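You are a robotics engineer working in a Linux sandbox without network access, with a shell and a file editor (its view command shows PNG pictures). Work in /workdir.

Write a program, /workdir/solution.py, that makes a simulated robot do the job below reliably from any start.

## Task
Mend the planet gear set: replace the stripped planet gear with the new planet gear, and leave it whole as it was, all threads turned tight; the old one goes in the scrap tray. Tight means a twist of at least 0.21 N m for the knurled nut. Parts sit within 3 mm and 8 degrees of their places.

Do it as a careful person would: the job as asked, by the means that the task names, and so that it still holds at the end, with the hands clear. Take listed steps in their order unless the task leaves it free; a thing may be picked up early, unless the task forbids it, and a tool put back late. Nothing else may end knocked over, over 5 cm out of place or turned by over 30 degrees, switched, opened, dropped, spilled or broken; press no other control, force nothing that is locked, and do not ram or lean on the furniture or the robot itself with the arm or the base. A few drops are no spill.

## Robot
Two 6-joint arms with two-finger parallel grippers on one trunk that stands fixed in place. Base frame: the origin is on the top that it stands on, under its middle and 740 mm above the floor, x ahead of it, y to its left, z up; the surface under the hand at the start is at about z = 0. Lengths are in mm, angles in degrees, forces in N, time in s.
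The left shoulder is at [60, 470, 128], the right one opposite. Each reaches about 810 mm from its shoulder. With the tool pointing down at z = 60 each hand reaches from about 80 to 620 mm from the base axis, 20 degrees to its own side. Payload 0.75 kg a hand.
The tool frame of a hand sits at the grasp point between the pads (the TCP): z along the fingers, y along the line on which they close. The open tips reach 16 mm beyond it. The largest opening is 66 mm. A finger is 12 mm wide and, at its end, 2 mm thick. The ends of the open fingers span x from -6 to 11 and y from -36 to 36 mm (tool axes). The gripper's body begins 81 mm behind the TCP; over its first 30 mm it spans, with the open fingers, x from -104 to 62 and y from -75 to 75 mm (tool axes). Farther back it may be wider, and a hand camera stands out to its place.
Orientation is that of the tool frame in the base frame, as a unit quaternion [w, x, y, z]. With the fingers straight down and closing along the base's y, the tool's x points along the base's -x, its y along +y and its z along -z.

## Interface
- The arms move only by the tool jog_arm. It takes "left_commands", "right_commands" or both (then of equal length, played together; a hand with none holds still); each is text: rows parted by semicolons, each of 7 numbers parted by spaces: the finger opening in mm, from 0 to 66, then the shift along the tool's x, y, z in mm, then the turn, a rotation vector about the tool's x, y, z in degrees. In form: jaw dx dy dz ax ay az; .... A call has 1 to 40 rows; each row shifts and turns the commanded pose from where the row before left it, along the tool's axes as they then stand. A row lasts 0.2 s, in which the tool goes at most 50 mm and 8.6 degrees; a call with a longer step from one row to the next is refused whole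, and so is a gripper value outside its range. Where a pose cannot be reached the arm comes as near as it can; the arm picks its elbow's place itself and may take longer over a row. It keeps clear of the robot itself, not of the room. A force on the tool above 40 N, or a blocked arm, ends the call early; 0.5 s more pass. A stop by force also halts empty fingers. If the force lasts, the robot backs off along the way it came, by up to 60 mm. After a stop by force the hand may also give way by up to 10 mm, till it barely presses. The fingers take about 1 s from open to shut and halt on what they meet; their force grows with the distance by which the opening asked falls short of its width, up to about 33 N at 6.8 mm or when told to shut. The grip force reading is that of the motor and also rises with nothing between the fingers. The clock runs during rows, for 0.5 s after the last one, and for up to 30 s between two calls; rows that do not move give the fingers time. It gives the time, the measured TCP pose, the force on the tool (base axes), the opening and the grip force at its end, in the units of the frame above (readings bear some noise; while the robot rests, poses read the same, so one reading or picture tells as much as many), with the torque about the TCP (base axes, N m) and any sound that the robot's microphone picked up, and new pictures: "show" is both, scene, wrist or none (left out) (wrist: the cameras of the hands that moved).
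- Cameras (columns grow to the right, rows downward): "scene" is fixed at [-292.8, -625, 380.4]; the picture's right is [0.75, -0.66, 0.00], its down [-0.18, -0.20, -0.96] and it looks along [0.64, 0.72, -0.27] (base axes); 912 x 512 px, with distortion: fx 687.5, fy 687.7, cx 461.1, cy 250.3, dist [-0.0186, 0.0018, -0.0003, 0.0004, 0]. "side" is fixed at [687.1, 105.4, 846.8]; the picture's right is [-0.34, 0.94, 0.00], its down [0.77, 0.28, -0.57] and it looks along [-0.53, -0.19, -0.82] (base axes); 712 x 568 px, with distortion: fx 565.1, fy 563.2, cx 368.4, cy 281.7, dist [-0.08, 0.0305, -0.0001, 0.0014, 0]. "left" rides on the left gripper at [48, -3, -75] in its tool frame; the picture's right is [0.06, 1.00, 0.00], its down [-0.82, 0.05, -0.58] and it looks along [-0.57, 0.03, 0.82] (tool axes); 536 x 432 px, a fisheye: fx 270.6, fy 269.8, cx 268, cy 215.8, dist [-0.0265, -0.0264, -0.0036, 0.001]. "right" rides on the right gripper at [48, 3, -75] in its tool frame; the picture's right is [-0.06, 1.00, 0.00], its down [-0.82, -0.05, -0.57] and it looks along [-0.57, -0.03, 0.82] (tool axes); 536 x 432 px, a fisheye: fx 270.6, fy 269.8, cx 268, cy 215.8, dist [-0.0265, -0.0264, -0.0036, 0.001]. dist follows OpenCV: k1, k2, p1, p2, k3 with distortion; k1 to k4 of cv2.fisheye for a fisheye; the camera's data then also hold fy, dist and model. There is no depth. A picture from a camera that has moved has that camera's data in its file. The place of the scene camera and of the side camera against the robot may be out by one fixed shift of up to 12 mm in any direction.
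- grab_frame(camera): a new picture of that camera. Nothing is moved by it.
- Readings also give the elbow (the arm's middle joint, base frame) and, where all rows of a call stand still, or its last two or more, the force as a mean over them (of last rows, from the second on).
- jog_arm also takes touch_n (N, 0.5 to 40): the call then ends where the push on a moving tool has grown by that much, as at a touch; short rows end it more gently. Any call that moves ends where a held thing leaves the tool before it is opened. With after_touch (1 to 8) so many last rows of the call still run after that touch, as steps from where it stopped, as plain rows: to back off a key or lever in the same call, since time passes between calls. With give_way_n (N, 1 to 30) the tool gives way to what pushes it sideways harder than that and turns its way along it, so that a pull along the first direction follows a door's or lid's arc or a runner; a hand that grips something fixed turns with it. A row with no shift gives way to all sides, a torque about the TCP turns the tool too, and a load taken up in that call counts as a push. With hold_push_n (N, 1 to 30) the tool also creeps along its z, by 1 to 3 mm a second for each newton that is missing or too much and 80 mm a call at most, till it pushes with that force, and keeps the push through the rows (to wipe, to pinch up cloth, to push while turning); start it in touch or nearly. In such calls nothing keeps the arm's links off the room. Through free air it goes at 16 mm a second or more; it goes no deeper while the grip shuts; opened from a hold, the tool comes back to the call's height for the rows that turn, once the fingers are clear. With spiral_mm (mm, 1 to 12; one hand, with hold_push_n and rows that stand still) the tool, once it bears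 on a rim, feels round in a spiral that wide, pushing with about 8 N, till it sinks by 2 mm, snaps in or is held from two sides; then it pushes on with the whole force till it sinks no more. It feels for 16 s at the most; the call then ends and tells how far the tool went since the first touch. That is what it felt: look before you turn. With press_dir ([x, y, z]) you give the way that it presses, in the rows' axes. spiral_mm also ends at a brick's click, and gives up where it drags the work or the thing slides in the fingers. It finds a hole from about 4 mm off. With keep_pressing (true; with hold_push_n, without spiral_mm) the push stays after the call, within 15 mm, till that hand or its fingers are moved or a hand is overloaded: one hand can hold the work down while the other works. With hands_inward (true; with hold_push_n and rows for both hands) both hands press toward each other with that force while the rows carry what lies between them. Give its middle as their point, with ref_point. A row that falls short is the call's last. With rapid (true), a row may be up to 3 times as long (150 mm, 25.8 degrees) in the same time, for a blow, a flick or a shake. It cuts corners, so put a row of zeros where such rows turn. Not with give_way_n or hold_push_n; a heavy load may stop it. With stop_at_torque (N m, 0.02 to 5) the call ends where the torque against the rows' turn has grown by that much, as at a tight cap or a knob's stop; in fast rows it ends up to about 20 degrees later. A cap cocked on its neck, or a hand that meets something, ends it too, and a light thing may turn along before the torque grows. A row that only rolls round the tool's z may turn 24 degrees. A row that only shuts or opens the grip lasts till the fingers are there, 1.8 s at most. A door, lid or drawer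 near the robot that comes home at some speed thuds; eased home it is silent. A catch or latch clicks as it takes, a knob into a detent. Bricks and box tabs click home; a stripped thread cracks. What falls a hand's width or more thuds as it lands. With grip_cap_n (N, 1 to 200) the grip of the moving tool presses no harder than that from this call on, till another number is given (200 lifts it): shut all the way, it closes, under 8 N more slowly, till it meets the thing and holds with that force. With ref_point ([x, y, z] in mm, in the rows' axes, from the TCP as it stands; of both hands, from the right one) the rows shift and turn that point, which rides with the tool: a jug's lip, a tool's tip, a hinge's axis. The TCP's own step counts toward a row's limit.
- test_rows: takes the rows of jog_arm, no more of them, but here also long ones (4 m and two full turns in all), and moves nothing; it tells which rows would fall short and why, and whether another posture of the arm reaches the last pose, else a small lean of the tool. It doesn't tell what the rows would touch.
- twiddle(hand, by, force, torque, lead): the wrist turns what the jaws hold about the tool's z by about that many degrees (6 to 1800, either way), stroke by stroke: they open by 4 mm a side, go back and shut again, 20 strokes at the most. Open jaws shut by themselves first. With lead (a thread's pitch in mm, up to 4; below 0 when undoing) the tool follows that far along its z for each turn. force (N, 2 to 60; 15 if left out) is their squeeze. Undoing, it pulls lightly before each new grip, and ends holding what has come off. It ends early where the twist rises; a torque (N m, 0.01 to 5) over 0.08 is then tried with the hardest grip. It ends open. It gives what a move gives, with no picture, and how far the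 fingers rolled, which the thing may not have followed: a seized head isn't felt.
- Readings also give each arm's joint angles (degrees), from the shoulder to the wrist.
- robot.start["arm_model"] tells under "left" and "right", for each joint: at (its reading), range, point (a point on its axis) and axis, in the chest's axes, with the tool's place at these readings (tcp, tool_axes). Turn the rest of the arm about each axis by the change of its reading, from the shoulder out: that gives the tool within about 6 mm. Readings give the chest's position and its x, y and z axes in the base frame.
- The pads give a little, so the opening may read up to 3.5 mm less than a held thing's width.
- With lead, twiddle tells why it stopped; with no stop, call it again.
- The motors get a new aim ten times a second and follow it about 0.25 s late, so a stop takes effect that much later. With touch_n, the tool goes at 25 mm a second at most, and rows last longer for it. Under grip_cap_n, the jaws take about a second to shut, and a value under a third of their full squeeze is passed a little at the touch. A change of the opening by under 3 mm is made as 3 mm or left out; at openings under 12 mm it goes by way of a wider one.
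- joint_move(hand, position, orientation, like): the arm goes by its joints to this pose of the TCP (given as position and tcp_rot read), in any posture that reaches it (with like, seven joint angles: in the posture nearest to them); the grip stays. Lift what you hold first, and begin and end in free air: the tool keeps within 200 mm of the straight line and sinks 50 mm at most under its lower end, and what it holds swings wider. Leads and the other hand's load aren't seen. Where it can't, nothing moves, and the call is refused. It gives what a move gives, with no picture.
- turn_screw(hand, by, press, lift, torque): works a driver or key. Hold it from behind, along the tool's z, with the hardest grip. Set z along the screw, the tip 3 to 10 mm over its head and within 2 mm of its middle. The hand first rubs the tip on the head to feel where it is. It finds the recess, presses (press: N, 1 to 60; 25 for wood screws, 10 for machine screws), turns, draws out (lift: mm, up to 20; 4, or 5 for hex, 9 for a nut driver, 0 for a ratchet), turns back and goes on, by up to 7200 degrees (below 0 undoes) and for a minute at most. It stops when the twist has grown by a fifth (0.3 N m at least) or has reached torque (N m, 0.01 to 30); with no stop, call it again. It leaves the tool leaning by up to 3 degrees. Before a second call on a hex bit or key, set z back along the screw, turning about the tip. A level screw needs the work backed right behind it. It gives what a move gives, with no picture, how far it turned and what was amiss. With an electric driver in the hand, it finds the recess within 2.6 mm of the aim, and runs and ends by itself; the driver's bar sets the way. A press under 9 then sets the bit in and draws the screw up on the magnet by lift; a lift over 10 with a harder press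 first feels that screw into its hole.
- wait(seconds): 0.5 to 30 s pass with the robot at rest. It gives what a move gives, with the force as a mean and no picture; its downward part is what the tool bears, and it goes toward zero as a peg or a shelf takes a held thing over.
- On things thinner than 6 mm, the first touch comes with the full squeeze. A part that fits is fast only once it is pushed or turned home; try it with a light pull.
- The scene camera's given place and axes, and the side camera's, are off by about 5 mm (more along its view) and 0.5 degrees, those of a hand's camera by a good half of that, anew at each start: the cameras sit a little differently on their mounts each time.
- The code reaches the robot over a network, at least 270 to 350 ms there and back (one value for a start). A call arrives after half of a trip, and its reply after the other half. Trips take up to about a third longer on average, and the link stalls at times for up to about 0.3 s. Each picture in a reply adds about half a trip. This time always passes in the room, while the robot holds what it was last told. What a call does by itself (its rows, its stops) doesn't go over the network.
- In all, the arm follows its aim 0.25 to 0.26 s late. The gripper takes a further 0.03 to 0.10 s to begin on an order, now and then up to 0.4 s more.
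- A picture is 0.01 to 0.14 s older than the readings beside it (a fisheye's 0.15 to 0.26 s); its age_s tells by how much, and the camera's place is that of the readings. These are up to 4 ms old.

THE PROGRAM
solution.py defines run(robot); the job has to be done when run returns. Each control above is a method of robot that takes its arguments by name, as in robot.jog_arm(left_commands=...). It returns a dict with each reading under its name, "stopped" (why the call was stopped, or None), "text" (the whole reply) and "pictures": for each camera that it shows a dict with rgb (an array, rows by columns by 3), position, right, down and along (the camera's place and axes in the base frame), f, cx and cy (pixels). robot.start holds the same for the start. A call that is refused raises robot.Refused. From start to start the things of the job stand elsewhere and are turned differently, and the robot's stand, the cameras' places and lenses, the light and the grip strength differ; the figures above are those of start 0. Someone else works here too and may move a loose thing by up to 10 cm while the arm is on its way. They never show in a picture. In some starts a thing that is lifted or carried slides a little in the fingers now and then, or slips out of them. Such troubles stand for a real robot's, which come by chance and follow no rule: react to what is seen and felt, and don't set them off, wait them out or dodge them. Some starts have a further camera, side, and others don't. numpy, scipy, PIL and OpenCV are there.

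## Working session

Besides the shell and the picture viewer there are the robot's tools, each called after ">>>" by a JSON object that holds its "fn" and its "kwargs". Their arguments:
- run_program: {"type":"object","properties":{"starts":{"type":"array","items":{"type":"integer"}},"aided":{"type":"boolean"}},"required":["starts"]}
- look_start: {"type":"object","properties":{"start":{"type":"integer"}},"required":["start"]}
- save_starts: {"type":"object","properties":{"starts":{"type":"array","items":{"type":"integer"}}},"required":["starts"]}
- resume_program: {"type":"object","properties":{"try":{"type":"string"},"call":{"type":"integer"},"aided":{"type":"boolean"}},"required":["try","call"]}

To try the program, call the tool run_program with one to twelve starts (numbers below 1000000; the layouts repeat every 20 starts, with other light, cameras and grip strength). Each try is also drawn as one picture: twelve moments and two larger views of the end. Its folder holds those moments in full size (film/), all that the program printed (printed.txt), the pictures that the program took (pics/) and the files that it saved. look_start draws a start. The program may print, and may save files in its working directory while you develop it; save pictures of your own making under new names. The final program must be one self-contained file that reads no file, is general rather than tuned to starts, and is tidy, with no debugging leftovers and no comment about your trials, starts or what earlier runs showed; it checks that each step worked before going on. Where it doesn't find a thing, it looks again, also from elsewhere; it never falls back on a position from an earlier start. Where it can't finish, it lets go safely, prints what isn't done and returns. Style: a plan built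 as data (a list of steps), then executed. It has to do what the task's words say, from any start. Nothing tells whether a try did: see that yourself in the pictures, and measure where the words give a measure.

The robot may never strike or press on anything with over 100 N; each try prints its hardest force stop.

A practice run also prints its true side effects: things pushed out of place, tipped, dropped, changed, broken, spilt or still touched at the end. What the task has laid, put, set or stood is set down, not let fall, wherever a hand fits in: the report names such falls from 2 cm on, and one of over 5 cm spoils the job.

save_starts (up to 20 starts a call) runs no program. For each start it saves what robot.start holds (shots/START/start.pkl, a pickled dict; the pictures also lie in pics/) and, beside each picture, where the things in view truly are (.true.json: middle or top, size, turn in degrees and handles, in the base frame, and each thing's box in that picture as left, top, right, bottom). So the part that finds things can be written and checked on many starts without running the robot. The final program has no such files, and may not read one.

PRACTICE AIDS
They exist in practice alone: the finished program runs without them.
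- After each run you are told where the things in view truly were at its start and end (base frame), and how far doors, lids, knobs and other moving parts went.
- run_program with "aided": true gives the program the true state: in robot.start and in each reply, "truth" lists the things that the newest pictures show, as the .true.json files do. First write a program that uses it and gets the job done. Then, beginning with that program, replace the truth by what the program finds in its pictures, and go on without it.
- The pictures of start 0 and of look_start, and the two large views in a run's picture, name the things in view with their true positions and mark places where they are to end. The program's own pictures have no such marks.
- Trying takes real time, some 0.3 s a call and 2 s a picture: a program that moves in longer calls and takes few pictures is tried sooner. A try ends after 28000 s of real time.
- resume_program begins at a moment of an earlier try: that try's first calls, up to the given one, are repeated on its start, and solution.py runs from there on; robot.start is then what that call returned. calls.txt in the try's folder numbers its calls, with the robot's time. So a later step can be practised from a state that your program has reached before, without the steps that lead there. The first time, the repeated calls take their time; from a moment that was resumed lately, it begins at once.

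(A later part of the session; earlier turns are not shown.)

```bash
cd /workdir && ls -la . src dev runs && cat src/a_geom.py src/b_model.py
```

```text
.:
total 68
drwxr-xr-x  9 agent agent  4096 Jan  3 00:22 .
drwxr-xr-x 22 root  root   4096 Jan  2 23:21 ..
drwxr-xr-x  2 agent agent  4096 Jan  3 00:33 dev
drwxr-xr-x  2 agent agent  4096 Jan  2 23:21 pics
drwxr-xr-x  8 agent agent  4096 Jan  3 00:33 runs
drwxr-xr-x 22 agent agent  4096 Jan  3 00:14 shots
-rw-r--r--  1 agent agent 31145 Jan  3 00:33 solution.py
drwxr-xr-x  2 agent agent  4096 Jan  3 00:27 src
drwxr-xr-x  3 agent agent  4096 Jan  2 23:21 start0
drwxr-xr-x  2 agent agent  4096 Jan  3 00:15 v

dev:
total 32
drwxr-xr-x 2 agent agent 4096 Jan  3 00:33 .
drwxr-xr-x 9 agent agent 4096 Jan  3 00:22 ..
-rw-r--r-- 1 agent agent 1014 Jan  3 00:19 cam.py
-rw-r--r-- 1 agent agent 2852 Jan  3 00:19 fing.py
-rw-r--r-- 1 agent agent 1679 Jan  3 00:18 kin.py
-rw-r--r-- 1 agent agent 3267 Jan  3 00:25 lib.py
-rw-r--r-- 1 agent agent  522 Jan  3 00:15 mont.py
-rw-r--r-- 1 agent agent  925 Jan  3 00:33 rec.py

runs:
total 32
drwxr-xr-x 8 agent agent 4096 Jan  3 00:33 .
drwxr-xr-x 9 agent agent 4096 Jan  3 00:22 ..
drwxr-xr-x 4 agent agent 4096 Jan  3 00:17 002_start19
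drwxr-xr-x 4 agent agent 4096 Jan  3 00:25 003_start0
drwxr-xr-x 4 agent agent 4096 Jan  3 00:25 003_start13
drwxr-xr-x 4 agent agent 4096 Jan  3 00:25 003_start15
drwxr-xr-x 4 agent agent 4096 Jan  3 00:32 004_start13
drwxr-xr-x 4 agent agent 4096 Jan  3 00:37 005_start13

src:
total 48
drwxr-xr-x 2 agent agent  4096 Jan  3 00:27 .
drwxr-xr-x 9 agent agent  4096 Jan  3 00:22 ..
-rw-r--r-- 1 agent agent  1525 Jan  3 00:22 a_geom.py
-rw-r--r-- 1 agent agent  6932 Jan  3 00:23 b_model.py
-rw-r--r-- 1 agent agent 10612 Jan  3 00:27 c_vision.py
-rw-r--r-- 1 agent agent  8738 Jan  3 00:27 d_arm.py
-rw-r--r-- 1 agent agent  1537 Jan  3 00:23 d_arm0.py
import itertools
from collections import namedtuple

import cv2
import numpy as np
from numpy.linalg import inv, norm
from scipy.ndimage import gaussian_filter1d
from scipy.spatial.transform import Rotation

# ---------------------------------------------------------------- geometry


def frame(rotation=np.eye(3), position=(0, 0, 0)):
    pose = np.eye(4)
    pose[:3, :3], pose[:3, 3] = rotation, position
    return pose


def shift(x=0.0, y=0.0, z=0.0):
    return frame(position=(x, y, z))


def turn(vector):
    return Rotation.from_rotvec(np.array(vector, float), degrees=True).as_matrix()


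def turn_of(rotation):
    return Rotation.from_matrix(rotation[:3, :3]).as_rotvec(degrees=True)


def yawed(angle):
    return frame(turn((0, 0, angle)))


def yaw_of(pose):
    return np.degrees(np.arctan2(-pose[0, 1], pose[1, 1]))


def tilt_of(pose):
    return np.degrees(np.arccos(min(1.0, abs(pose[2, 2]))))


def wrap(angle, period=360.0):
    return (angle + period / 2) % period - period / 2


def carry(pose, points):
    return np.asarray(points, float) @ pose[:3, :3].T + pose[:3, 3]


def nudged(pose, step):
    """The pose shifted by step[:3] and turned about its own origin by step[3:]."""
    return frame(turn(step[3:]) @ pose[:3, :3], pose[:3, 3] + step[:3])


def gap(goal, pose):
    """The step that nudges pose onto goal."""
    return np.r_[goal[:3, 3] - pose[:3, 3], turn_of(goal[:3, :3] @ pose[:3, :3].T)]


def unit(vectors):
    return vectors / (norm(vectors, axis=-1, keepdims=True) + 1e-9)


# ---------------------------------------------------------------- the parts

# Rough colours: only the direction of the change from one surface to the next is used.
PAINT = {
    "bench": (100, 155, 120), "plate": (40, 62, 92), "steel": (205, 205, 205), "shank": (70, 75, 70),
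    "carrier": (105, 102, 102), "black": (20, 20, 22), "flank": (30, 48, 40),
    "cream": (240, 232, 212), "cream teeth": (110, 105, 88), "brown": (175, 120, 78),
    "brown teeth": (50, 32, 14), "seal": (130, 60, 60), "blue": (65, 115, 188), "navy": (30, 55, 100),
    "brass": (200, 160, 70), "dull brass": (80, 68, 22), "nut": (180, 180, 178), "knurl": (75, 95, 82),
}

# An upright cylinder (size: its radius) or block (size: half its length and width, and its turn).
Solid = namedtuple("Solid", "x y size foot top face wall toothed", defaults=(None, False))
PIN_CIRCLE = 34.0
PINS = [PIN_CIRCLE * np.array([np.cos(a), np.sin(a)]) for a in np.radians([0, 120, 240])]
TOOTH_PITCH = 4.6
D = dict(plate=55.8, platez=7.8, bolt=46.1, washer=6.5, washerz=8.4, ped=40., carz0=32., car=49.3, carz=44., g1=47.1, g0=45.3,
  gear=20.5, seal=9.75, race=11.1, inner=5.8, bore=4.2, eye=7.85, armw=6.1, armz=2.8, hub=12., hubz=12., collar=10.5, collarz=10., nut=14.7, nutz=11.,
  pinz=67.5, pinr=2.4, stud=6., studz=94., eyeb=3.2, hubb=6.5, colb=6.5, nutb=6.5)


def mark(x, y, radius, height, paint, layer=1):
    """A round patch on a top face; higher layers cover lower ones."""
    return Solid(x, y, radius, height, height + 0.01 * layer, paint)


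def carrier_solids():
    solids = [Solid(0, 0, (D['plate'], D['plate'], 0), 0, D['platez'], "plate", "plate"),
              Solid(0, 0, D['ped'], D['platez'], D['carz0'], "black", "black"),
              Solid(0, 0, D['car'], D['carz0'], D['carz'], "carrier", "flank"),
              mark(0, 0, D['g1'], D['carz'], "black"), mark(0, 0, D['g0'], D['carz'], "carrier", 2),
              Solid(0, 0, 9, D['carz'], 61, "steel", "shank"), Solid(0, 0, D['stud'], 61, D['studz'], "steel", "shank")]
    for x, y in itertools.product((-D['bolt'], D['bolt']), repeat=2):
        solids += [Solid(x, y, D['washer'], D['platez'], D['washerz'], "steel", "plate"), Solid(x, y, 4.6, D['washerz'], 13, None)]
    for x, y in PINS:
        solids += [Solid(x, y, 4, D['carz'], 60, None), Solid(x, y, D['pinr'], 60, D['pinz'], None)]
    return solids


def gear_solids(paint):
    return [Solid(0, 0, D['gear'], 0, 14, paint, paint + " teeth", True), mark(0, 0, D['race'], 14, "cream"),
            mark(0, 0, D['seal'], 14, "seal", 2), mark(0, 0, D['inner'], 14, "steel", 3), mark(0, 0, D['bore'], 14, "black", 4)]


def retainer_solids():
    solids = [Solid(0, 0, D['hub'], 0, D['hubz'], "blue", "navy"), mark(0, 0, D['hubb'], D['hubz'], "navy")]
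    for (x, y), angle in zip(PINS, (0, 120, 240)):
        solids += [Solid(x / 2, y / 2, (PIN_CIRCLE / 2, D['armw'], angle), 0, D['armz'], "blue", "navy"),
                   Solid(x, y, D['eye'], 0, D['armz'], "blue", "navy"), mark(x, y, D['eyeb'], D['armz'], None)]
    return solids


def collar_solids():
    return [Solid(0, 0, D['collar'], 0, D['collarz'], "brass", "dull brass"), mark(0, 0, D['colb'], D['collarz'], "dull brass")]


def nut_solids():
    return [Solid(0, 0, D['nut'], 0, D['nutz'], "nut", "knurl"), mark(0, 0, D['nutb'], D['nutz'], None)]


class Shape:
    """Solids that move as one, with points along their rims. A paint of None hides but is not looked for."""

    def __init__(self, solids):
        self.solids = solids
        self.height = max(s.top for s in solids)
        self.paints = np.array([[PAINT.get(p, (np.nan,) * 3) for p in (s.wall, s.face)] for s in solids])
        rims = [(np.c_[xy, np.full(len(xy), z)], np.c_[out, np.zeros(len(xy))], np.full(len(xy), index),
                 np.full(len(xy), upper), np.full(len(xy), solid.toothed))
                for index, solid in enumerate(solids) if solid.face
                for xy, out in [self.outline(solid)]
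                for z, upper in ((solid.top, 1), (solid.foot, 0)) if upper or (solid.wall and not solid.toothed)]
        self.points, self.outward, self.owner, self.upper, self.toothed = map(np.concatenate, zip(*rims))
        self.radius = norm(self.points[:, :2], axis=1).max()

    @staticmethod
    def outline(solid):
        middle = np.array([solid.x, solid.y])
        if np.isscalar(solid.size):
            angles = np.linspace(0, 2 * np.pi, 12 * int(1.5 + solid.size / 5.3), endpoint=False)
            out = np.c_[np.cos(angles), np.sin(angles)]
            return middle + solid.size * out, out
        half, axes = solid.size[:2], turn((0, 0, solid.size[2]))[:2, :2].T
        sides = [(middle + sign * half[k] * axes[k] + along * half[1 - k] * axes[1 - k], sign * axes[k])
                 for k in (0, 1) for sign in (-1, 1) for along in np.linspace(-0.92, 0.92, int(half[1 - k] / 1.83))]
        return tuple(map(np.array, zip(*sides)))

    def hit(self, eye, rays):
        """For each ray: how far off it meets this shape, which solid, and whether on its top."""
        def slab(low, high, start, way):
            a, b = (low - start) / (way + 1e-12), (high - start) / (way + 1e-12)
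            return np.minimum(a, b), np.maximum(a, b)

        flat = rays[:, :2]
        square = (flat ** 2).sum(1) + 1e-12
        ranges, tops = [], []
        for solid in self.solids:
            start = eye[:2] - (solid.x, solid.y)
            if np.isscalar(solid.size):
                middle = -(flat @ start) / square
                chord = middle ** 2 - (start @ start - solid.size ** 2) / square
                half = np.sign(chord) * np.sqrt(abs(chord))
                enter, leave = middle - half, middle + half
            else:
                axes = turn((0, 0, solid.size[2]))[:2, :2].T
                (a, b), (c, d) = (slab(-h, h, start @ axis, flat @ axis) for h, axis in zip(solid.size, axes))
                enter, leave = np.maximum(a, c), np.minimum(b, d)
            above, below = slab(solid.foot, solid.top, eye[2], rays[:, 2])
            first = np.maximum(enter, above)
            ranges.append(np.where((first < np.minimum(leave, below)) & (first > 0), first, np.inf))
            tops.append(above > enter)
        which, each = np.argmin(ranges, 0), np.arange(len(rays))
        return np.array(ranges)[which, each], which, np.array(tops)[which, each].astype(int)


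def make_shapes():
    return {"carrier": Shape(carrier_solids()), "gear": Shape(gear_solids("cream")), "old gear": Shape(gear_solids("brown")),
          "retainer": Shape(retainer_solids()), "collar": Shape(collar_solids()), "nut": Shape(nut_solids())}
SHAPES = make_shapes()

# A finger's outline as the hand's camera sees it (tool axes, y from the pad outward).
FINGER = np.array([(17.2, 21.7, -30), (7.9, 2.15, 16), (7.9, 0, 16), (-1.9, 0, 16), (-18.6, 4.6, -30)])
FINGER_ROOT = np.array([(-32, 8, -66), (0, 60, -66), (28, 60, -40), (22, 22, -36)])
```

```bash
cd /workdir && cat src/c_vision.py
```

```text
# ---------------------------------------------------------------- seeing

Edges = namedtuple("Edges", "points tangents contrast toothed")
Fit = namedtuple("Fit", "pose support count covariance")


class View:
    """One picture and its lens."""

    def __init__(self, picture):
        self.rgb = picture["rgb"].astype(np.float32)
        self.focal = np.array([picture["f"], picture.get("fy", picture["f"])])
        self.centre = np.array([picture["cx"], picture["cy"]])
        self.dist = np.array(picture.get("dist", np.zeros(5)), float)
        self.fisheye = picture.get("model") == "fisheye"
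        axes = np.c_[picture["right"], picture["down"], picture["along"]]
        self.pose = frame(Rotation.from_matrix(axes).as_matrix(), picture["position"])
        self.open = np.zeros(self.rgb.shape[:2], np.uint8)
        self.open[3:-3, 3:-3] = 1
        if self.fisheye:
            rows, columns = np.indices(self.open.shape)
            self.open[np.hypot(columns - self.centre[0], rows - self.centre[1]) > 0.97 * self.centre[0]] = 0

    def bend(self, angle):
        """Distance from the picture's middle, in focal lengths, of a ray at this angle to the axis."""
        if self.fisheye:
            return angle * np.polyval(np.r_[self.dist[3::-1], 1], angle ** 2)
        slope = np.tan(np.minimum(angle, 0.9))
        return slope * np.polyval(np.r_[self.dist[[4, 1, 0]], 1], slope ** 2)

    def pixels(self, points, camera=None):
        seen = carry(inv(self.pose if camera is None else camera), points)
        off = norm(seen[..., :2], axis=-1, keepdims=True) + 1e-9
        return self.centre + self.focal * seen[..., :2] / off * self.bend(np.arctan2(off, seen[..., 2:]))

    def rays(self, pixels):
        flat = (pixels - self.centre) / self.focal
        angles = np.linspace(0, 1.45 if self.fisheye else 0.9, 800)
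        angle = np.interp(norm(flat, axis=-1, keepdims=True), self.bend(angles), angles)
        return np.concatenate([unit(flat) * np.sin(angle), np.cos(angle)], -1) @ self.pose[:3, :3].T

    def ground(self, pixels, height):
        """Where these pixels lie on a level plane."""
        rays, eye = self.rays(np.asarray(pixels, float)), self.pose[:3, 3]
        return eye + rays * (height - eye[2]) / np.minimum(rays[..., 2:], -1e-3)

    def sample(self, pixels, image=None):
        image = self.rgb if image is None else image
        grid = pixels.astype(np.float32).reshape(len(pixels), -1, 2)
        return cv2.remap(image, grid, None, cv2.INTER_LINEAR).reshape(pixels.shape[:-1] + image.shape[2:])

    def shows(self, pixels):
        return self.sample(pixels, self.open) > 0

    def hide_fingers(self, tool, opening):
        for side in (1, -1):
            outline = (np.r_[FINGER, FINGER_ROOT, FINGER[:1]] + (0, opening / 2, 0)) * (1, side, 1)
            dense = np.concatenate([np.linspace(a, b, 6) for a, b in zip(outline, outline[1:])])
            polygon = [self.pixels(carry(tool, dense)).round().astype(np.int32)]
            cv2.fillPoly(self.open, polygon, 0)
            cv2.polylines(self.open, polygon, True, 0, 7)

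    def trace(self, pixels, scene):
        """What each pixel shows of a list of (shape, pose): the entry, its solid, top or not, the colour."""
        rays, count = self.rays(pixels), len(pixels)
        nearest, paint = np.full(count, np.inf), np.tile(np.array(PAINT["bench"], float), (count, 1))
        entry, solid, upper = np.full((3, count), -1)
        for index, (shape, pose) in enumerate(scene):
            reach, which, top = shape.hit(carry(inv(pose), self.pose[:3, 3]), rays @ pose[:3, :3])
            won = reach < nearest
            nearest[won], entry[won], solid[won], upper[won] = reach[won], index, which[won], top[won]
            paint[won] = shape.paints[which[won], top[won]]
        return entry, solid, upper, paint

    def across(self, points, tangents):
        """Pixels of points on an edge, the edge's normals there, and pixels per mm along it."""
        pixels = self.pixels(points)
        along = (self.pixels(points + 0.1 * tangents) - pixels) / 0.1
        return pixels, unit(along[:, ::-1] * (-1, 1)), norm(along, axis=1)

    def edges(self, wanted, others=()):
        """The rims of the wanted (shape, pose) entries that should show, and the change of colour at each."""
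        scene, found = list(wanted) + list(others), []
        for index, (shape, pose) in enumerate(wanted):
            tangents = np.cross((0, 0, 1), shape.outward) @ pose[:3, :3].T
            found.append((carry(pose, shape.points), tangents, np.full(len(tangents), index),
                          shape.owner, shape.upper, shape.toothed))
        points, tangents, entry, owner, upper, toothed = map(np.concatenate, zip(*found))
        pixels, normals, _ = self.across(points, tangents)
        traced = self.trace(np.concatenate([pixels + k * normals for k in (-0.2, -1.0, 1.0)]), scene)
        own, inside, outside = zip(*(np.split(t, 3) for t in traced))
        contrast = np.nan_to_num(outside[3] - inside[3])
        keep = (own[0] == entry) & (own[1] == owner) & (own[2] == upper) & (norm(contrast, axis=1) > 50)
        keep &= (inside[2] == upper) | (upper == 0)
        keep &= self.shows(pixels) & self.shows(pixels + np.where(toothed, 5, 0)[:, None] * normals)
        self.kept = np.flatnonzero(keep)
        return Edges(points[keep], tangents[keep], unit(contrast[keep]), toothed[keep])

    def scan(self, edges, motion, reach):
        """Looks across each edge, up to reach pixels; gives the three best places and their strengths."""
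        pixels, normals, scale = self.across(carry(motion, edges.points), edges.tangents @ motion[:3, :3].T)
        depth = norm(self.pixels(carry(motion, edges.points + np.cross(edges.tangents, (0, 0, 1)))) - pixels, axis=1)
        step = np.where(edges.toothed, np.maximum(0.5, 0.75 * depth), 0.5)
        width = np.where(edges.toothed, TOOTH_PITCH * scale, 3.0)
        ticks = np.arange(-int(2 * reach) - 5, int(2 * reach) + 6)
        sideways = normals[:, ::-1] * (1, -1) * width[:, None]
        grid = (pixels[:, None, None] + (normals * step[:, None])[:, None, None] * ticks[:, None, None]
                + sideways[:, None, None] * np.linspace(-0.4, 0.4, 5)[:, None])
        profile = (self.sample(grid).mean(2) * edges.contrast[:, None]).sum(2)
        slope = gaussian_filter1d(profile, 1.4, axis=1, order=1)
        before, here, after = slope[:, 3:-5], slope[:, 4:-4], slope[:, 5:-3]
        offset = (ticks[4:-4] + 0.5 * (before - after) / np.minimum(before - 2 * here + after, -1e-6)) * step[:, None]
        peaks = np.where((here >= before) & (here > after) & (here > 1.2) & (abs(offset) < reach + 1), here, 0)
        best = np.argsort(-peaks, axis=1)[:, :3]
        strength, offset = np.take_along_axis(peaks, best, 1), np.take_along_axis(offset, best, 1)
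        places = (pixels * normals).sum(1)[:, None] + np.where(strength > 0, offset, 1e3)
        return normals, places, strength / (strength[:, :1] + 1.5)

    def search(self, edges, pose, span, yaws=(0,), heights=(0,)):
        """The level shift (up to span mm), turn and lift of a pose under which its edges match best."""
        blurred = cv2.GaussianBlur(self.rgb, (0, 0), 1.5)
        slopes = [cv2.Sobel(blurred, cv2.CV_32F, *order, scale=1 / 8) for order in ((1, 0), (0, 1))]
        size = np.sqrt((slopes[0] ** 2 + slopes[1] ** 2).sum(2, keepdims=True)) + 5
        slopes = [s / size * self.open[..., None] for s in slopes]
        some = slice(None, None, 1 + len(edges.points) // 250)
        pitch = 2.2 * norm(pose[:3, 3] - self.pose[:3, 3]) / self.focal[0]
        ticks = pitch * np.arange(-int(span / pitch), int(span / pitch) + 1)
        shifts = np.array(list(itertools.product(ticks, ticks, heights)))
        best = (-np.inf, pose)
        for yaw in yaws:
            motion = nudged(pose, np.r_[0, 0, 0, 0, 0, yaw]) @ inv(pose)
            points = carry(motion, edges.points[some])
            normals = self.across(points, edges.tangents[some] @ motion[:3, :3].T)[1]
            pixels = self.pixels(points + shifts[:, None])
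            match = sum((self.sample(pixels, s) * edges.contrast[some]).sum(2) * normals[:, k]
                        for k, s in enumerate(slopes))
            score = (match * abs(match)).mean(1)
            if score.max() > best[0]:
                best = (score.max(), nudged(pose, np.r_[shifts[score.argmax()], 0, 0, yaw]))
        return best[1]

    def align(self, edges_at, start, expected, doubt, reaches=(7, 4, 2.5, 2)):
        """Moves a pose till its edges lie on the picture's; doubt (mm, degrees) ties it to the expected one."""
        pose, prior = start, np.diag(1 / np.array(doubt, float) ** 2)
        for reach in reaches:
            edges = edges_at(pose)
            if len(edges.points) < 12:
                return Fit(expected, 0.0, 0, inv(prior))
            normals, places, strength = self.scan(edges, np.eye(4), reach)
            own = carry(inv(pose), edges.points)
            noise = np.where(edges.toothed, 1.6, 1.0)

            def along(candidate):
                return (self.pixels(carry(candidate, own)) * normals).sum(1)

            slopes = np.array([along(nudged(pose, 0.05 * e)) - along(pose) for e in np.eye(6)]).T / 0.05
            for width in np.geomspace(0.7 * reach, max(0.6, 0.25 * reach), 6):
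                misses = places - along(pose)[:, None]
                weights = strength / (1 + (misses / (width * noise[:, None])) ** 2) ** 2
                miss, weight = (np.take_along_axis(a, weights.argmax(1)[:, None], 1)[:, 0] for a in (misses, weights))
                weighted = slopes.T * weight / (0.8 * noise) ** 2
                grip = weighted @ slopes + prior
                pose = nudged(pose, np.linalg.solve(grip, weighted @ miss + prior @ gap(expected, pose)))
        good = abs(miss) < noise
        self.debug = (self.pixels(carry(pose, own)), normals, miss, good)
        return Fit(pose, good.mean(), good.sum(), inv(grip))


def finger_edges(tool, opening):
    points, tangents = [], []
    for side, (first, last, count) in itertools.product((1, -1), ((0, 1, 16), (2, 3, 8), (3, 4, 16))):
        a, b = (FINGER[[first, last]] + (0, opening / 2, 0)) * (1, side, 1)
        points += [a + (b - a) * k for k in np.linspace(0.15, 0.88, count)]
        tangents += [side * unit(b - a)] * count
    contrast = unit(np.subtract(PAINT["bench"], PAINT["black"]))
    return Edges(carry(tool, points), np.array(tangents) @ tool[:3, :3].T,
                 np.tile(contrast, (len(points), 1)), np.zeros(len(points), bool))
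```

```bash
cd /workdir && cat src/d_arm.py; cat /tmp/main.py; cat dev/rec.py
```

```text
# ---------------------------------------------------------------- the arms

DOWN = frame(np.diag([-1.0, 1.0, -1.0]))
WIDE = 66.0
TIP = 16.0


class Trouble(Exception):
    """A step did not work out."""


class Chain:
    """The joints of one arm."""

    def __init__(self, start, hand):
        model, chest = start["arm_model"][hand], frame(np.transpose(start["chest axes"]), start["chest position"])
        self.used = [k for k, (low, high) in enumerate(model["range"]) if high > low]
        self.limits, self.zero = np.array(model["range"])[self.used], np.array(model["at"])[self.used]
        self.points = carry(chest, model["point"])[self.used]
        self.axes = unit(np.array(model["axis"])[self.used] @ chest[:3, :3].T)
        self.tool = chest @ frame(np.transpose(model["tool_axes"]), model["tcp"])
        self.tool[:3, :3] = Rotation.from_matrix(self.tool[:3, :3]).as_matrix()
        self.shoulder, elbow, wrist = self.points[[1, 2, 4]]
        self.length = norm(elbow - self.shoulder) + norm(wrist - elbow)
        self.hand_length = norm(self.tool[:3, 3] - wrist)

    def forward(self, joints):
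        """The tool's pose, and how it changes with each degree of each joint."""
        link, axes, points = np.eye(4), [], []
        for axis, point, rotation in zip(self.axes, self.points, turn(self.axes * (joints - self.zero)[:, None])):
            axes.append(link[:3, :3] @ axis)
            points.append(carry(link, point))
            link = link @ frame(rotation, point - rotation @ point)
        tool = link @ self.tool
        return tool, np.c_[np.radians(np.cross(axes, tool[:3, 3] - points)), axes].T

    def inverse(self, pose, joints):
        for _ in range(60):
            tool, slopes = self.forward(joints)
            miss = gap(pose, tool)
            if abs(miss).max() < 0.005:
                return joints
            step = np.linalg.lstsq(slopes, miss, rcond=1e-4)[0]
            joints = joints + step / max(1, abs(step).max() / 10)
        raise Trouble("a place is out of the arm's reach")


class Arm:
    """One arm, with what it has learnt of its friction and of the error in its readings."""

    def __init__(self, robot, hand):
        self.robot, self.hand, self.chain = robot, hand, Chain(robot.start, hand)
        self.jaw = WIDE
        self.aim = None  # the commanded pose, where known
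        self.mount = None  # the camera's pose in the tool frame
        self.lags = []
        self.knowledge, self.evidence, self.errors = np.eye(30), np.zeros(30), np.zeros(30)
        self.note(robot.start)

    def note(self, reply):
        w, x, y, z = reply[self.hand + "_tcp_rot"]
        self.reply, self.opening = reply, reply[self.hand + "_opening"]
        self.read = frame(Rotation.from_quat([x, y, z, w]).as_matrix(), reply[self.hand + "_position"])
        self.joints = self.chain.inverse(self.read, np.array(reply[self.hand + "_joint angles"])[self.chain.used])

    def error_terms(self, joints):
        """The readings' error is taken as a constant, plus joint offsets, plus a drift with position."""
        tool, slopes = self.chain.forward(joints)
        drift = np.kron((tool[:3, 3] - (200, 0, 100)) / 100, np.diag([0.8] * 3 + [0.3] * 3))
        return np.c_[np.diag([10.0] * 3 + [4.0] * 3), 0.7 * slopes, drift]

    def learn(self, pose, covariance):
        """Takes in a sighting of where the tool truly is."""
        terms = self.error_terms(self.joints)
        weighted = terms.T @ inv(covariance + np.diag([0.25 ** 2] * 3 + [0.2 ** 2] * 3))
        self.knowledge += weighted @ terms
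        self.evidence += weighted @ gap(pose, self.read)
        self.errors = np.linalg.solve(self.knowledge, self.evidence)

    @property
    def pose(self):
        return nudged(self.read, self.error_terms(self.joints) @ self.errors)

    def joints_for(self, pose):
        joints = self.joints
        for _ in range(3):
            joints = wrap(self.chain.inverse(nudged(pose, -self.error_terms(joints) @ self.errors), joints))
        return joints

    def stretch(self, joints):
        return norm((self.chain.forward(joints)[0][:3, 3] - self.chain.shoulder)[:2]) / 460

    def lead(self, joints, ways):
        """How far each joint's command has to run ahead when it turns up (1), down (-1) or rests (0)."""
        stretch = self.stretch(joints)
        total, weight = np.zeros((2, 6)), np.full((2, 6), 0.4)
        for age, (then, turned, surplus) in enumerate(reversed(self.lags[-80:])):
            share = 0.93 ** age * np.exp(-0.5 * ((then - stretch) / 0.15) ** 2) * np.array([turned < 0, turned > 0])
            total, weight = total + share * surplus, weight + share
        down, up = self.usual_lead(stretch) + total / weight
        return (up + down) / 2 + ways * (up - down) / 2

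    @staticmethod
    def usual_lead(stretch):
        return np.array([(-0.2, -2.55 * stretch, -0.65, -0.07, -0.3, -0.2),
                         (0.2, 0.5 - 0.8 * stretch, 0.2, 0.07, 0.22, 0.2)])

    def anchor(self, ways=np.zeros(6)):
        """Commands the pose at which the arm rests, so that the command is known again."""
        self.aim = self.chain.forward(self.joints + self.lead(self.joints, ways))[0]
        x, y, z, w = Rotation.from_matrix(self.aim[:3, :3]).as_quat()
        self.note(self.robot.joint_move(hand=self.hand, position=self.aim[:3, 3].tolist(), orientation=[w, x, y, z],
                                        like=self.reply[self.hand + "_joint angles"]))

    def play(self, aims, rest=1, picture=False, **options):
        """Steps the command through these poses, a row each."""
        rows = []
        for aim in aims:
            step = inv(self.aim) @ aim
            rows.append([self.jaw, *step[:3, 3], *turn_of(step)])
            self.aim = aim
        rows += [[self.jaw] + [0] * 6] * (rest + picture)
        for first in range(0, len(rows), 40):
            text = "; ".join(" ".join(f"{value:.4f}" for value in row) for row in rows[first:first + 40])
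            show = "wrist" if picture and first + 40 >= len(rows) else "none"
            self.note(self.robot.jog_arm(**{self.hand + "_commands": text}, show=show, **options))
            if self.reply["stopped"]:
                self.aim = None
                return False
        return True

    def move(self, goal, pace=25.0, free=True, **options):
        """Goes straight to a true pose, at pace mm a row; says whether it went unstopped."""
        if self.aim is None:
            self.anchor()
        first, last = self.joints, self.joints_for(goal)
        start, end = (self.chain.forward(joints)[0][:3, 3] for joints in (first, last))
        count = int(np.ceil(max(1.5 * norm(end - start) / pace, abs(last - first)[[0, 3, 5]].sum() / 4.5, 2)))
        path = [first]
        for share in (1 - np.cos(np.linspace(0, np.pi, count + 1)[1:])) / 2:
            between = first + share * (last - first)
            rotation = self.chain.forward(between)[0][:3, :3]
            path.append(self.chain.inverse(frame(rotation, start + share * (end - start)), between))
        ways = np.clip(np.diff(path, axis=0) * count / 0.03, -1, 1)
        commands = [joints + self.lead(joints, way) for joints, way in zip(path, [ways[0], *ways])]
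        done = self.play([self.chain.forward(joints)[0] for joints in commands], **options)
        if done and free:
            turned = np.trunc(ways[-1]) * ((self.joints - first) * ways[-1] > 0.08)
            usual = self.usual_lead(self.stretch(last))
            surplus = commands[-1] - self.joints - np.where(turned > 0, usual[1], usual[0])
            self.lags.append((self.stretch(last), turned, np.clip(surplus, -1, 1)))
        return done

    def settle(self, goal, within=0.5, tries=6):
        """Goes to a pose, and again till it is this near, sideways."""
        for _ in range(tries):
            self.move(goal, pace=8)
            miss = gap(goal, self.pose)
            if norm(miss[:2]) < within and abs(miss[2]) < 2 * within:
                return True
        return False

    def set_jaw(self, opening, **options):
        self.jaw = opening
        return self.play([], rest=2, **options)

    def view(self):
        view = View(self.robot.grab_frame(camera=self.hand)["pictures"][self.hand])
        if self.mount is None:
            fit = view.align(lambda tool: finger_edges(tool, self.opening), self.read, self.read,
                             (3, 3, 3, 0.25, 0.25, 0.25), (24, 18, 12, 6, 3, 2))
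            if fit.support < 0.8:
                raise Trouble("the fingers do not show clearly")
            self.mount = inv(fit.pose) @ view.pose
        view.pose = self.pose @ self.mount
        view.hide_fingers(self.pose, self.opening)
        return view


def asm(F,parts):
    S=SHAPES
    A={'g0':(S['gear'],F@shift(*PINS[0],46)),'g1':(S['gear'],F@shift(*PINS[1],46)),'old':(S['old gear'],F@shift(*PINS[2],46)),'new':(S['gear'],F@shift(*PINS[2],46)),'retainer':(S['retainer'],F@shift(0,0,61)),'collar':(S['collar'],F@shift(0,0,73)),'nut':(S['nut'],F@shift(0,0,84))}
    return [(S['carrier'],F)]+[A[p] for p in parts]
def run(robot):
    R,Lf=Arm(robot,'right'),Arm(robot,'left')
    c=np.array([t for t in robot.start['truth'] if t['name']=='planet carrier'][0]['centre']);c[2]=0;F=shift(*c)
    parts=['g0','g1','old','retainer','collar','nut']
    def tr(n): return [(np.array(t['centre'])-c,t['yaw'],t['tilt'],t['foot_top_z']) for t in robot.log[-1][2]['truth'] if t['name']==n]
    def st(m,n='knurled nut'): print(len(robot.log),m,R.pose[:3,3]-c,round(yaw_of(R.pose),1),round(tilt_of(R.pose),1),R.opening,R.reply['right_gripper_force'],R.reply['right_contact_force'],R.reply['right_torque'],tr(n),R.reply['time_s'])
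    def look(first=False):
        v=R.view();T=R.pose;ed=lambda p:v.edges(asm(p@inv(T)@F,parts))
        T1=v.search(ed(T),T,25,(-10,-5,0,5,10),(-8,0,8)) if first else T
        f=v.align(ed,T1,T,[15,15,15,6,6,6],(8,6,4,2.5,2))
        Tt=T@inv(f.pose)@T;print('look',gap(Tt,T),round(f.support,2),f.count)
        if f.support>.55:R.learn(Tt,f.covariance)
    P=lambda x,y,z,a=60: F@shift(x,y,z)@yawed(a)@DOWN
    Lf.move(shift(250,330,260)@DOWN)
    R.move(P(0,0,200));look(True)
    R.settle(P(0,0,130),1);look();st('hover')

    def roll(angle,rise,rate=20,**o):
        n=int(np.ceil(abs(angle)/rate));aims=[];q=R.chain.inverse(R.aim,R.joints)
        sg=np.sign(R.chain.forward(q)[1][5,5])
        for k in range(1,n+1): aims.append(R.chain.forward(q+np.r_[0,0,0,0,0,sg*angle*k/n])[0])
        return R.play(aims,**o)
    R.jaw=42;z=84
    for k in range(14):
        R.settle(P(0,0,z+1+16,-50),.6,3);look();st('at nut')
        if 'nut' in parts: parts.remove('nut')
        R.set_jaw(0,grip_cap_n=25);st(' grip')
        if k==0:
            for i in range(6): roll(1.5,0);st('  r')
        roll(220,0);st(' rolled');z+=220/360*1.75
        if k>=7:
            z0=R.pose[2,3];R.move(shift(0,0,7)@R.pose,pace=3,free=False);look();st(' pull')
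            if R.pose[2,3]>z0+4: break
            R.move(shift(0,0,-.3)@R.pose,free=False)
        R.set_jaw(42);st(' open')
    R.move(shift(0,0,25)@R.pose,pace=5,free=False);look();st('lift')


import pickle, traceback
np.set_printoptions(suppress=True,linewidth=200,precision=2)
class Rec:
    def __init__(s,robot): s._r=robot;s.start=robot.start;s.Refused=robot.Refused;s.log=[]
    def __getattr__(s,n):
        def f(**k):
            try: r=getattr(s._r,n)(**k)
            except s.Refused as e:
                s.log.append((n,k,str(e)));print('REFUSED',n,e);raise
            s.log.append((n,k,r))
            if r.get('stopped'): print('#',len(s.log),'STOPPED',n,r['stopped'])
            extra=[l for l in r['text'].split('\n') if not l.startswith(('left_','right_','chest','time_s','taken','right joints','left joints'))]
            if extra: print('#',len(s.log),n,extra)
            return r
        return f
_run=run
def run(robot):
    r=Rec(robot)
    try: _run(r)
    except Exception: print(traceback.format_exc())
    pickle.dump((robot.start,r.log),open('log.pkl','wb'))
    print(' '*1990+'.')
```

```bash
cd /workdir && cat dev/lib.py dev/mont.py; cat shots/0/pics/*right*.true.json | head -c 3000
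```

```text
import sys,pickle,glob,time
sys.path.insert(0,'/workdir/dev')
for f in ('a_geom','b_model','c_vision'): exec(compile(open(f'/workdir/src/{f}.py').read(),f'/workdir/src/{f}.py','exec'))
from mont import montage
np.set_printoptions(suppress=True,linewidth=200,precision=2)
def rpose(r,h='right'):
    q=r[h+'_tcp_rot']; return frame(Rotation.from_quat([q[1],q[2],q[3],q[0]]).as_matrix(),r[h+'_position'])
def draw(v,dbg=None,size=640,box=None):
    dbg=dbg or [v.debug]
    allp=np.concatenate([d[0] for d in dbg]); 
    if box is None:
        c=(allp.min(0)+allp.max(0))/2; w=(allp.max(0)-allp.min(0)).max()+20
    else: c=np.array(box[:2]);w=box[2]
    s=size/w; o=c-w/2
    im=cv2.warpAffine(v.rgb[:,:,::-1].astype(np.uint8),np.array([[s,0,-s*o[0]],[0,s,-s*o[1]]]),(size,size),flags=cv2.INTER_CUBIC)
    for px,n,m,g in dbg:
        for p,nn,mm,gg in zip(px,n,m,g):
            a=(p-o)*s
            cv2.circle(im,tuple(int(x*16) for x in a),20,(0,255,255) if gg else (255,0,255),-1,cv2.LINE_AA,4)
    return im
D.update(retz=61.,colz=73.,nutz0=84.)
def asm(F,S=None,parts=('g0','g1','old','retainer','collar','nut')):
    S=S or SHAPES
    A={'g0':(S['gear'],F@shift(*PINS[0],46)),'g1':(S['gear'],F@shift(*PINS[1],46)),'old':(S['old gear'],F@shift(*PINS[2],46)),'new':(S['gear'],F@shift(*PINS[2],46)),'retainer':(S['retainer'],F@shift(0,0,D['retz'])),'collar':(S['collar'],F@shift(0,0,D['colz'])),'nut':(S['nut'],F@shift(0,0,D['nutz0']))}
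    return [(S['carrier'],F)]+[A[p] for p in parts]
def ba(items,keys,reaches=(4,3,2.5,2,2,2),sig=2.):
    """items: [view, pose, fn(pose,S)->wanted, others, doubt]"""
    D0=dict(D)
    def pts(S,it): return np.concatenate([carry(p,s.points) for s,p in it[2](it[1],S)])
    for reach in reaches:
        S=make_shapes();Sk=[]
        for k in keys:
            D[k]+=1e-3;Sk.append((make_shapes(),dict(D)));D[k]-=1e-3
        n=len(keys);H=np.eye(n)/sig**2;g=np.array([D0[k]-D[k] for k in keys])/sig**2;back=[];allm=[]
        for it in items:
            v=it[0];e=v.edges(it[2](it[1],S),it[3] if len(it)>3 else ());kept=v.kept
            nr,pl,st=v.scan(e,np.eye(4),reach);al=lambda P:(v.pixels(P)*nr).sum(1)
            a0=al(e.points);ms=pl-a0[:,None];noise=np.where(e.toothed,1.6,1.)
            w=st/(1+(ms/(.4*reach*noise[:,None]))**2)**2;i=w.argmax(1)[:,None];m=np.take_along_axis(ms,i,1)[:,0];w=np.take_along_axis(w,i,1)[:,0]/noise**2
            own=carry(inv(it[1]),e.points)
            Jp=np.array([al(carry(nudged(it[1],.01*x),own))-a0 for x in np.eye(6)]).T/.01
            Dn=dict(D);Jd=[]
            for s,d in Sk: D.update(d);Jd.append((al(pts(s,it)[kept])-a0)/1e-3)
            D.update(Dn);Jd=np.array(Jd).T
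            A=(Jp.T*w)@Jp+np.diag(1/np.array(it[4] if len(it)>4 else [30.]*6)**2);B=(Jp.T*w)@Jd;b=(Jp.T*w)@m
            H+=(Jd.T*w)@Jd-B.T@inv(A)@B;g+=(Jd.T*w)@m-B.T@inv(A)@b;back.append((A,B,b));allm.append(m)
        x=np.linalg.solve(H,g)
        for k,d in zip(keys,x):D[k]+=d
        for it,(A,B,b) in zip(items,back): it[1]=nudged(it[1],np.linalg.solve(A,b-B@x))
        allm=np.concatenate(allm);print(reach,np.median(abs(allm)),(abs(allm)<1).mean())
    print({k:(round(float(D[k]),2),round(float(s),2)) for k,s in zip(keys,np.sqrt(np.diag(inv(H))))})
    SHAPES.update(make_shapes())
import cv2,sys,numpy as np
def montage(ims,cols,path,labels=None):
    h=max(i.shape[0] for i in ims); w=max(i.shape[1] for i in ims)
    rows=(len(ims)+cols-1)//cols
    out=np.zeros((rows*h,cols*w,3),np.uint8)
    for k,i in enumerate(ims):
        if i.ndim==2: i=cv2.cvtColor(i,cv2.COLOR_GRAY2BGR)
        r,c=divmod(k,cols); out[r*h:r*h+i.shape[0],c*w:c*w+i.shape[1]]=i
        if labels: cv2.putText(out,str(labels[k]),(c*w+3,r*h+14),cv2.FONT_HERSHEY_SIMPLEX,0.5,(0,255,255),1,cv2.LINE_AA)
    cv2.imwrite(path,out)
{"time_s": 0.0, "things": [{"name": "planet gear", "centre": [334.0, -80.0, 53.0], "size": [44.0, 44.0, 14.0], "yaw": -90.0, "tilt": 0, "foot_top_z": [46.0, 60.0], "box": [341, 105, 384, 147]}, {"name": "planet gear", "centre": [283.0, -51.0, 53.0], "size": [44.0, 44.0, 14.0], "yaw": -90.0, "tilt": 0, "foot_top_z": [46.0, 60.0], "box": [363, 61, 410, 106]}, {"name": "planet gear", "centre": [134.0, -170.0, 7.0], "size": [44.0, 44.0, 14.0], "yaw": 123.0, "tilt": 0, "foot_top_z": [0.0, 14.0], "box": [246, -41, 289, -11]}, {"name": "gear retainer", "centre": [308.0, -80.0, 67.0], "size": [75.0, 67.0, 13.0], "yaw": -90.0, "tilt": 0, "foot_top_z": [61.0, 74.0], "box": [331, 71, 405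, 138]}, {"name": "brass collar", "centre": [300.0, -80.0, 78.0], "size": [21.0, 21.0, 10.0], "yaw": -90.0, "tilt": 0, "foot_top_z": [73.0, 83.0]}, {"name": "knurled nut", "centre": [300.0, -80.0, 89.0], "size": [30.0, 30.0, 11.0], "yaw": -90.0, "tilt": 0, "foot_top_z": [83.0, 94.0], "box": [358, 87, 393, 122]}, {"name": "stripped planet gear", "centre": [283.0, -110.0, 53.0], "size": [44.0, 44.0, 14.0], "yaw": -90.0, "tilt": 0, "foot_top_z": [46.0, 60.0], "box": [315, 61, 362, 106]}, {"name": "scrap scrap tray", "top": [280.0, 150.0, 4.0], "size": [130.0, 100.0], "yaw": -90.0}, {"name": "planet carrier", "centre": [300.0, -80.0, 55.0], "size": [100.0, 100.0, 82.0], "yaw": -90.0, "tilt": 0, "foot_top_z": [14.0, 97.0], "box": [313, 50, 402, 138]}, {"name": "scrap tray", "centre": [280.0, 150.0, 18.0], "size": [150.0, 120.0, 35.0], "yaw": -90.0, "tilt": 0, "foot_top_z": [0.0, 35.0], "box": [417, 24, 532, 156]}, {"name": "leaflet", "centre": [590.0, 0.0, 133.0], "size": [420.0, 193.0, 265.0], "yaw": -82.0, "tilt": 0, "foot_top_z": [0.0, 265.0], "box": [260, 180, 505, 416]}]}
```

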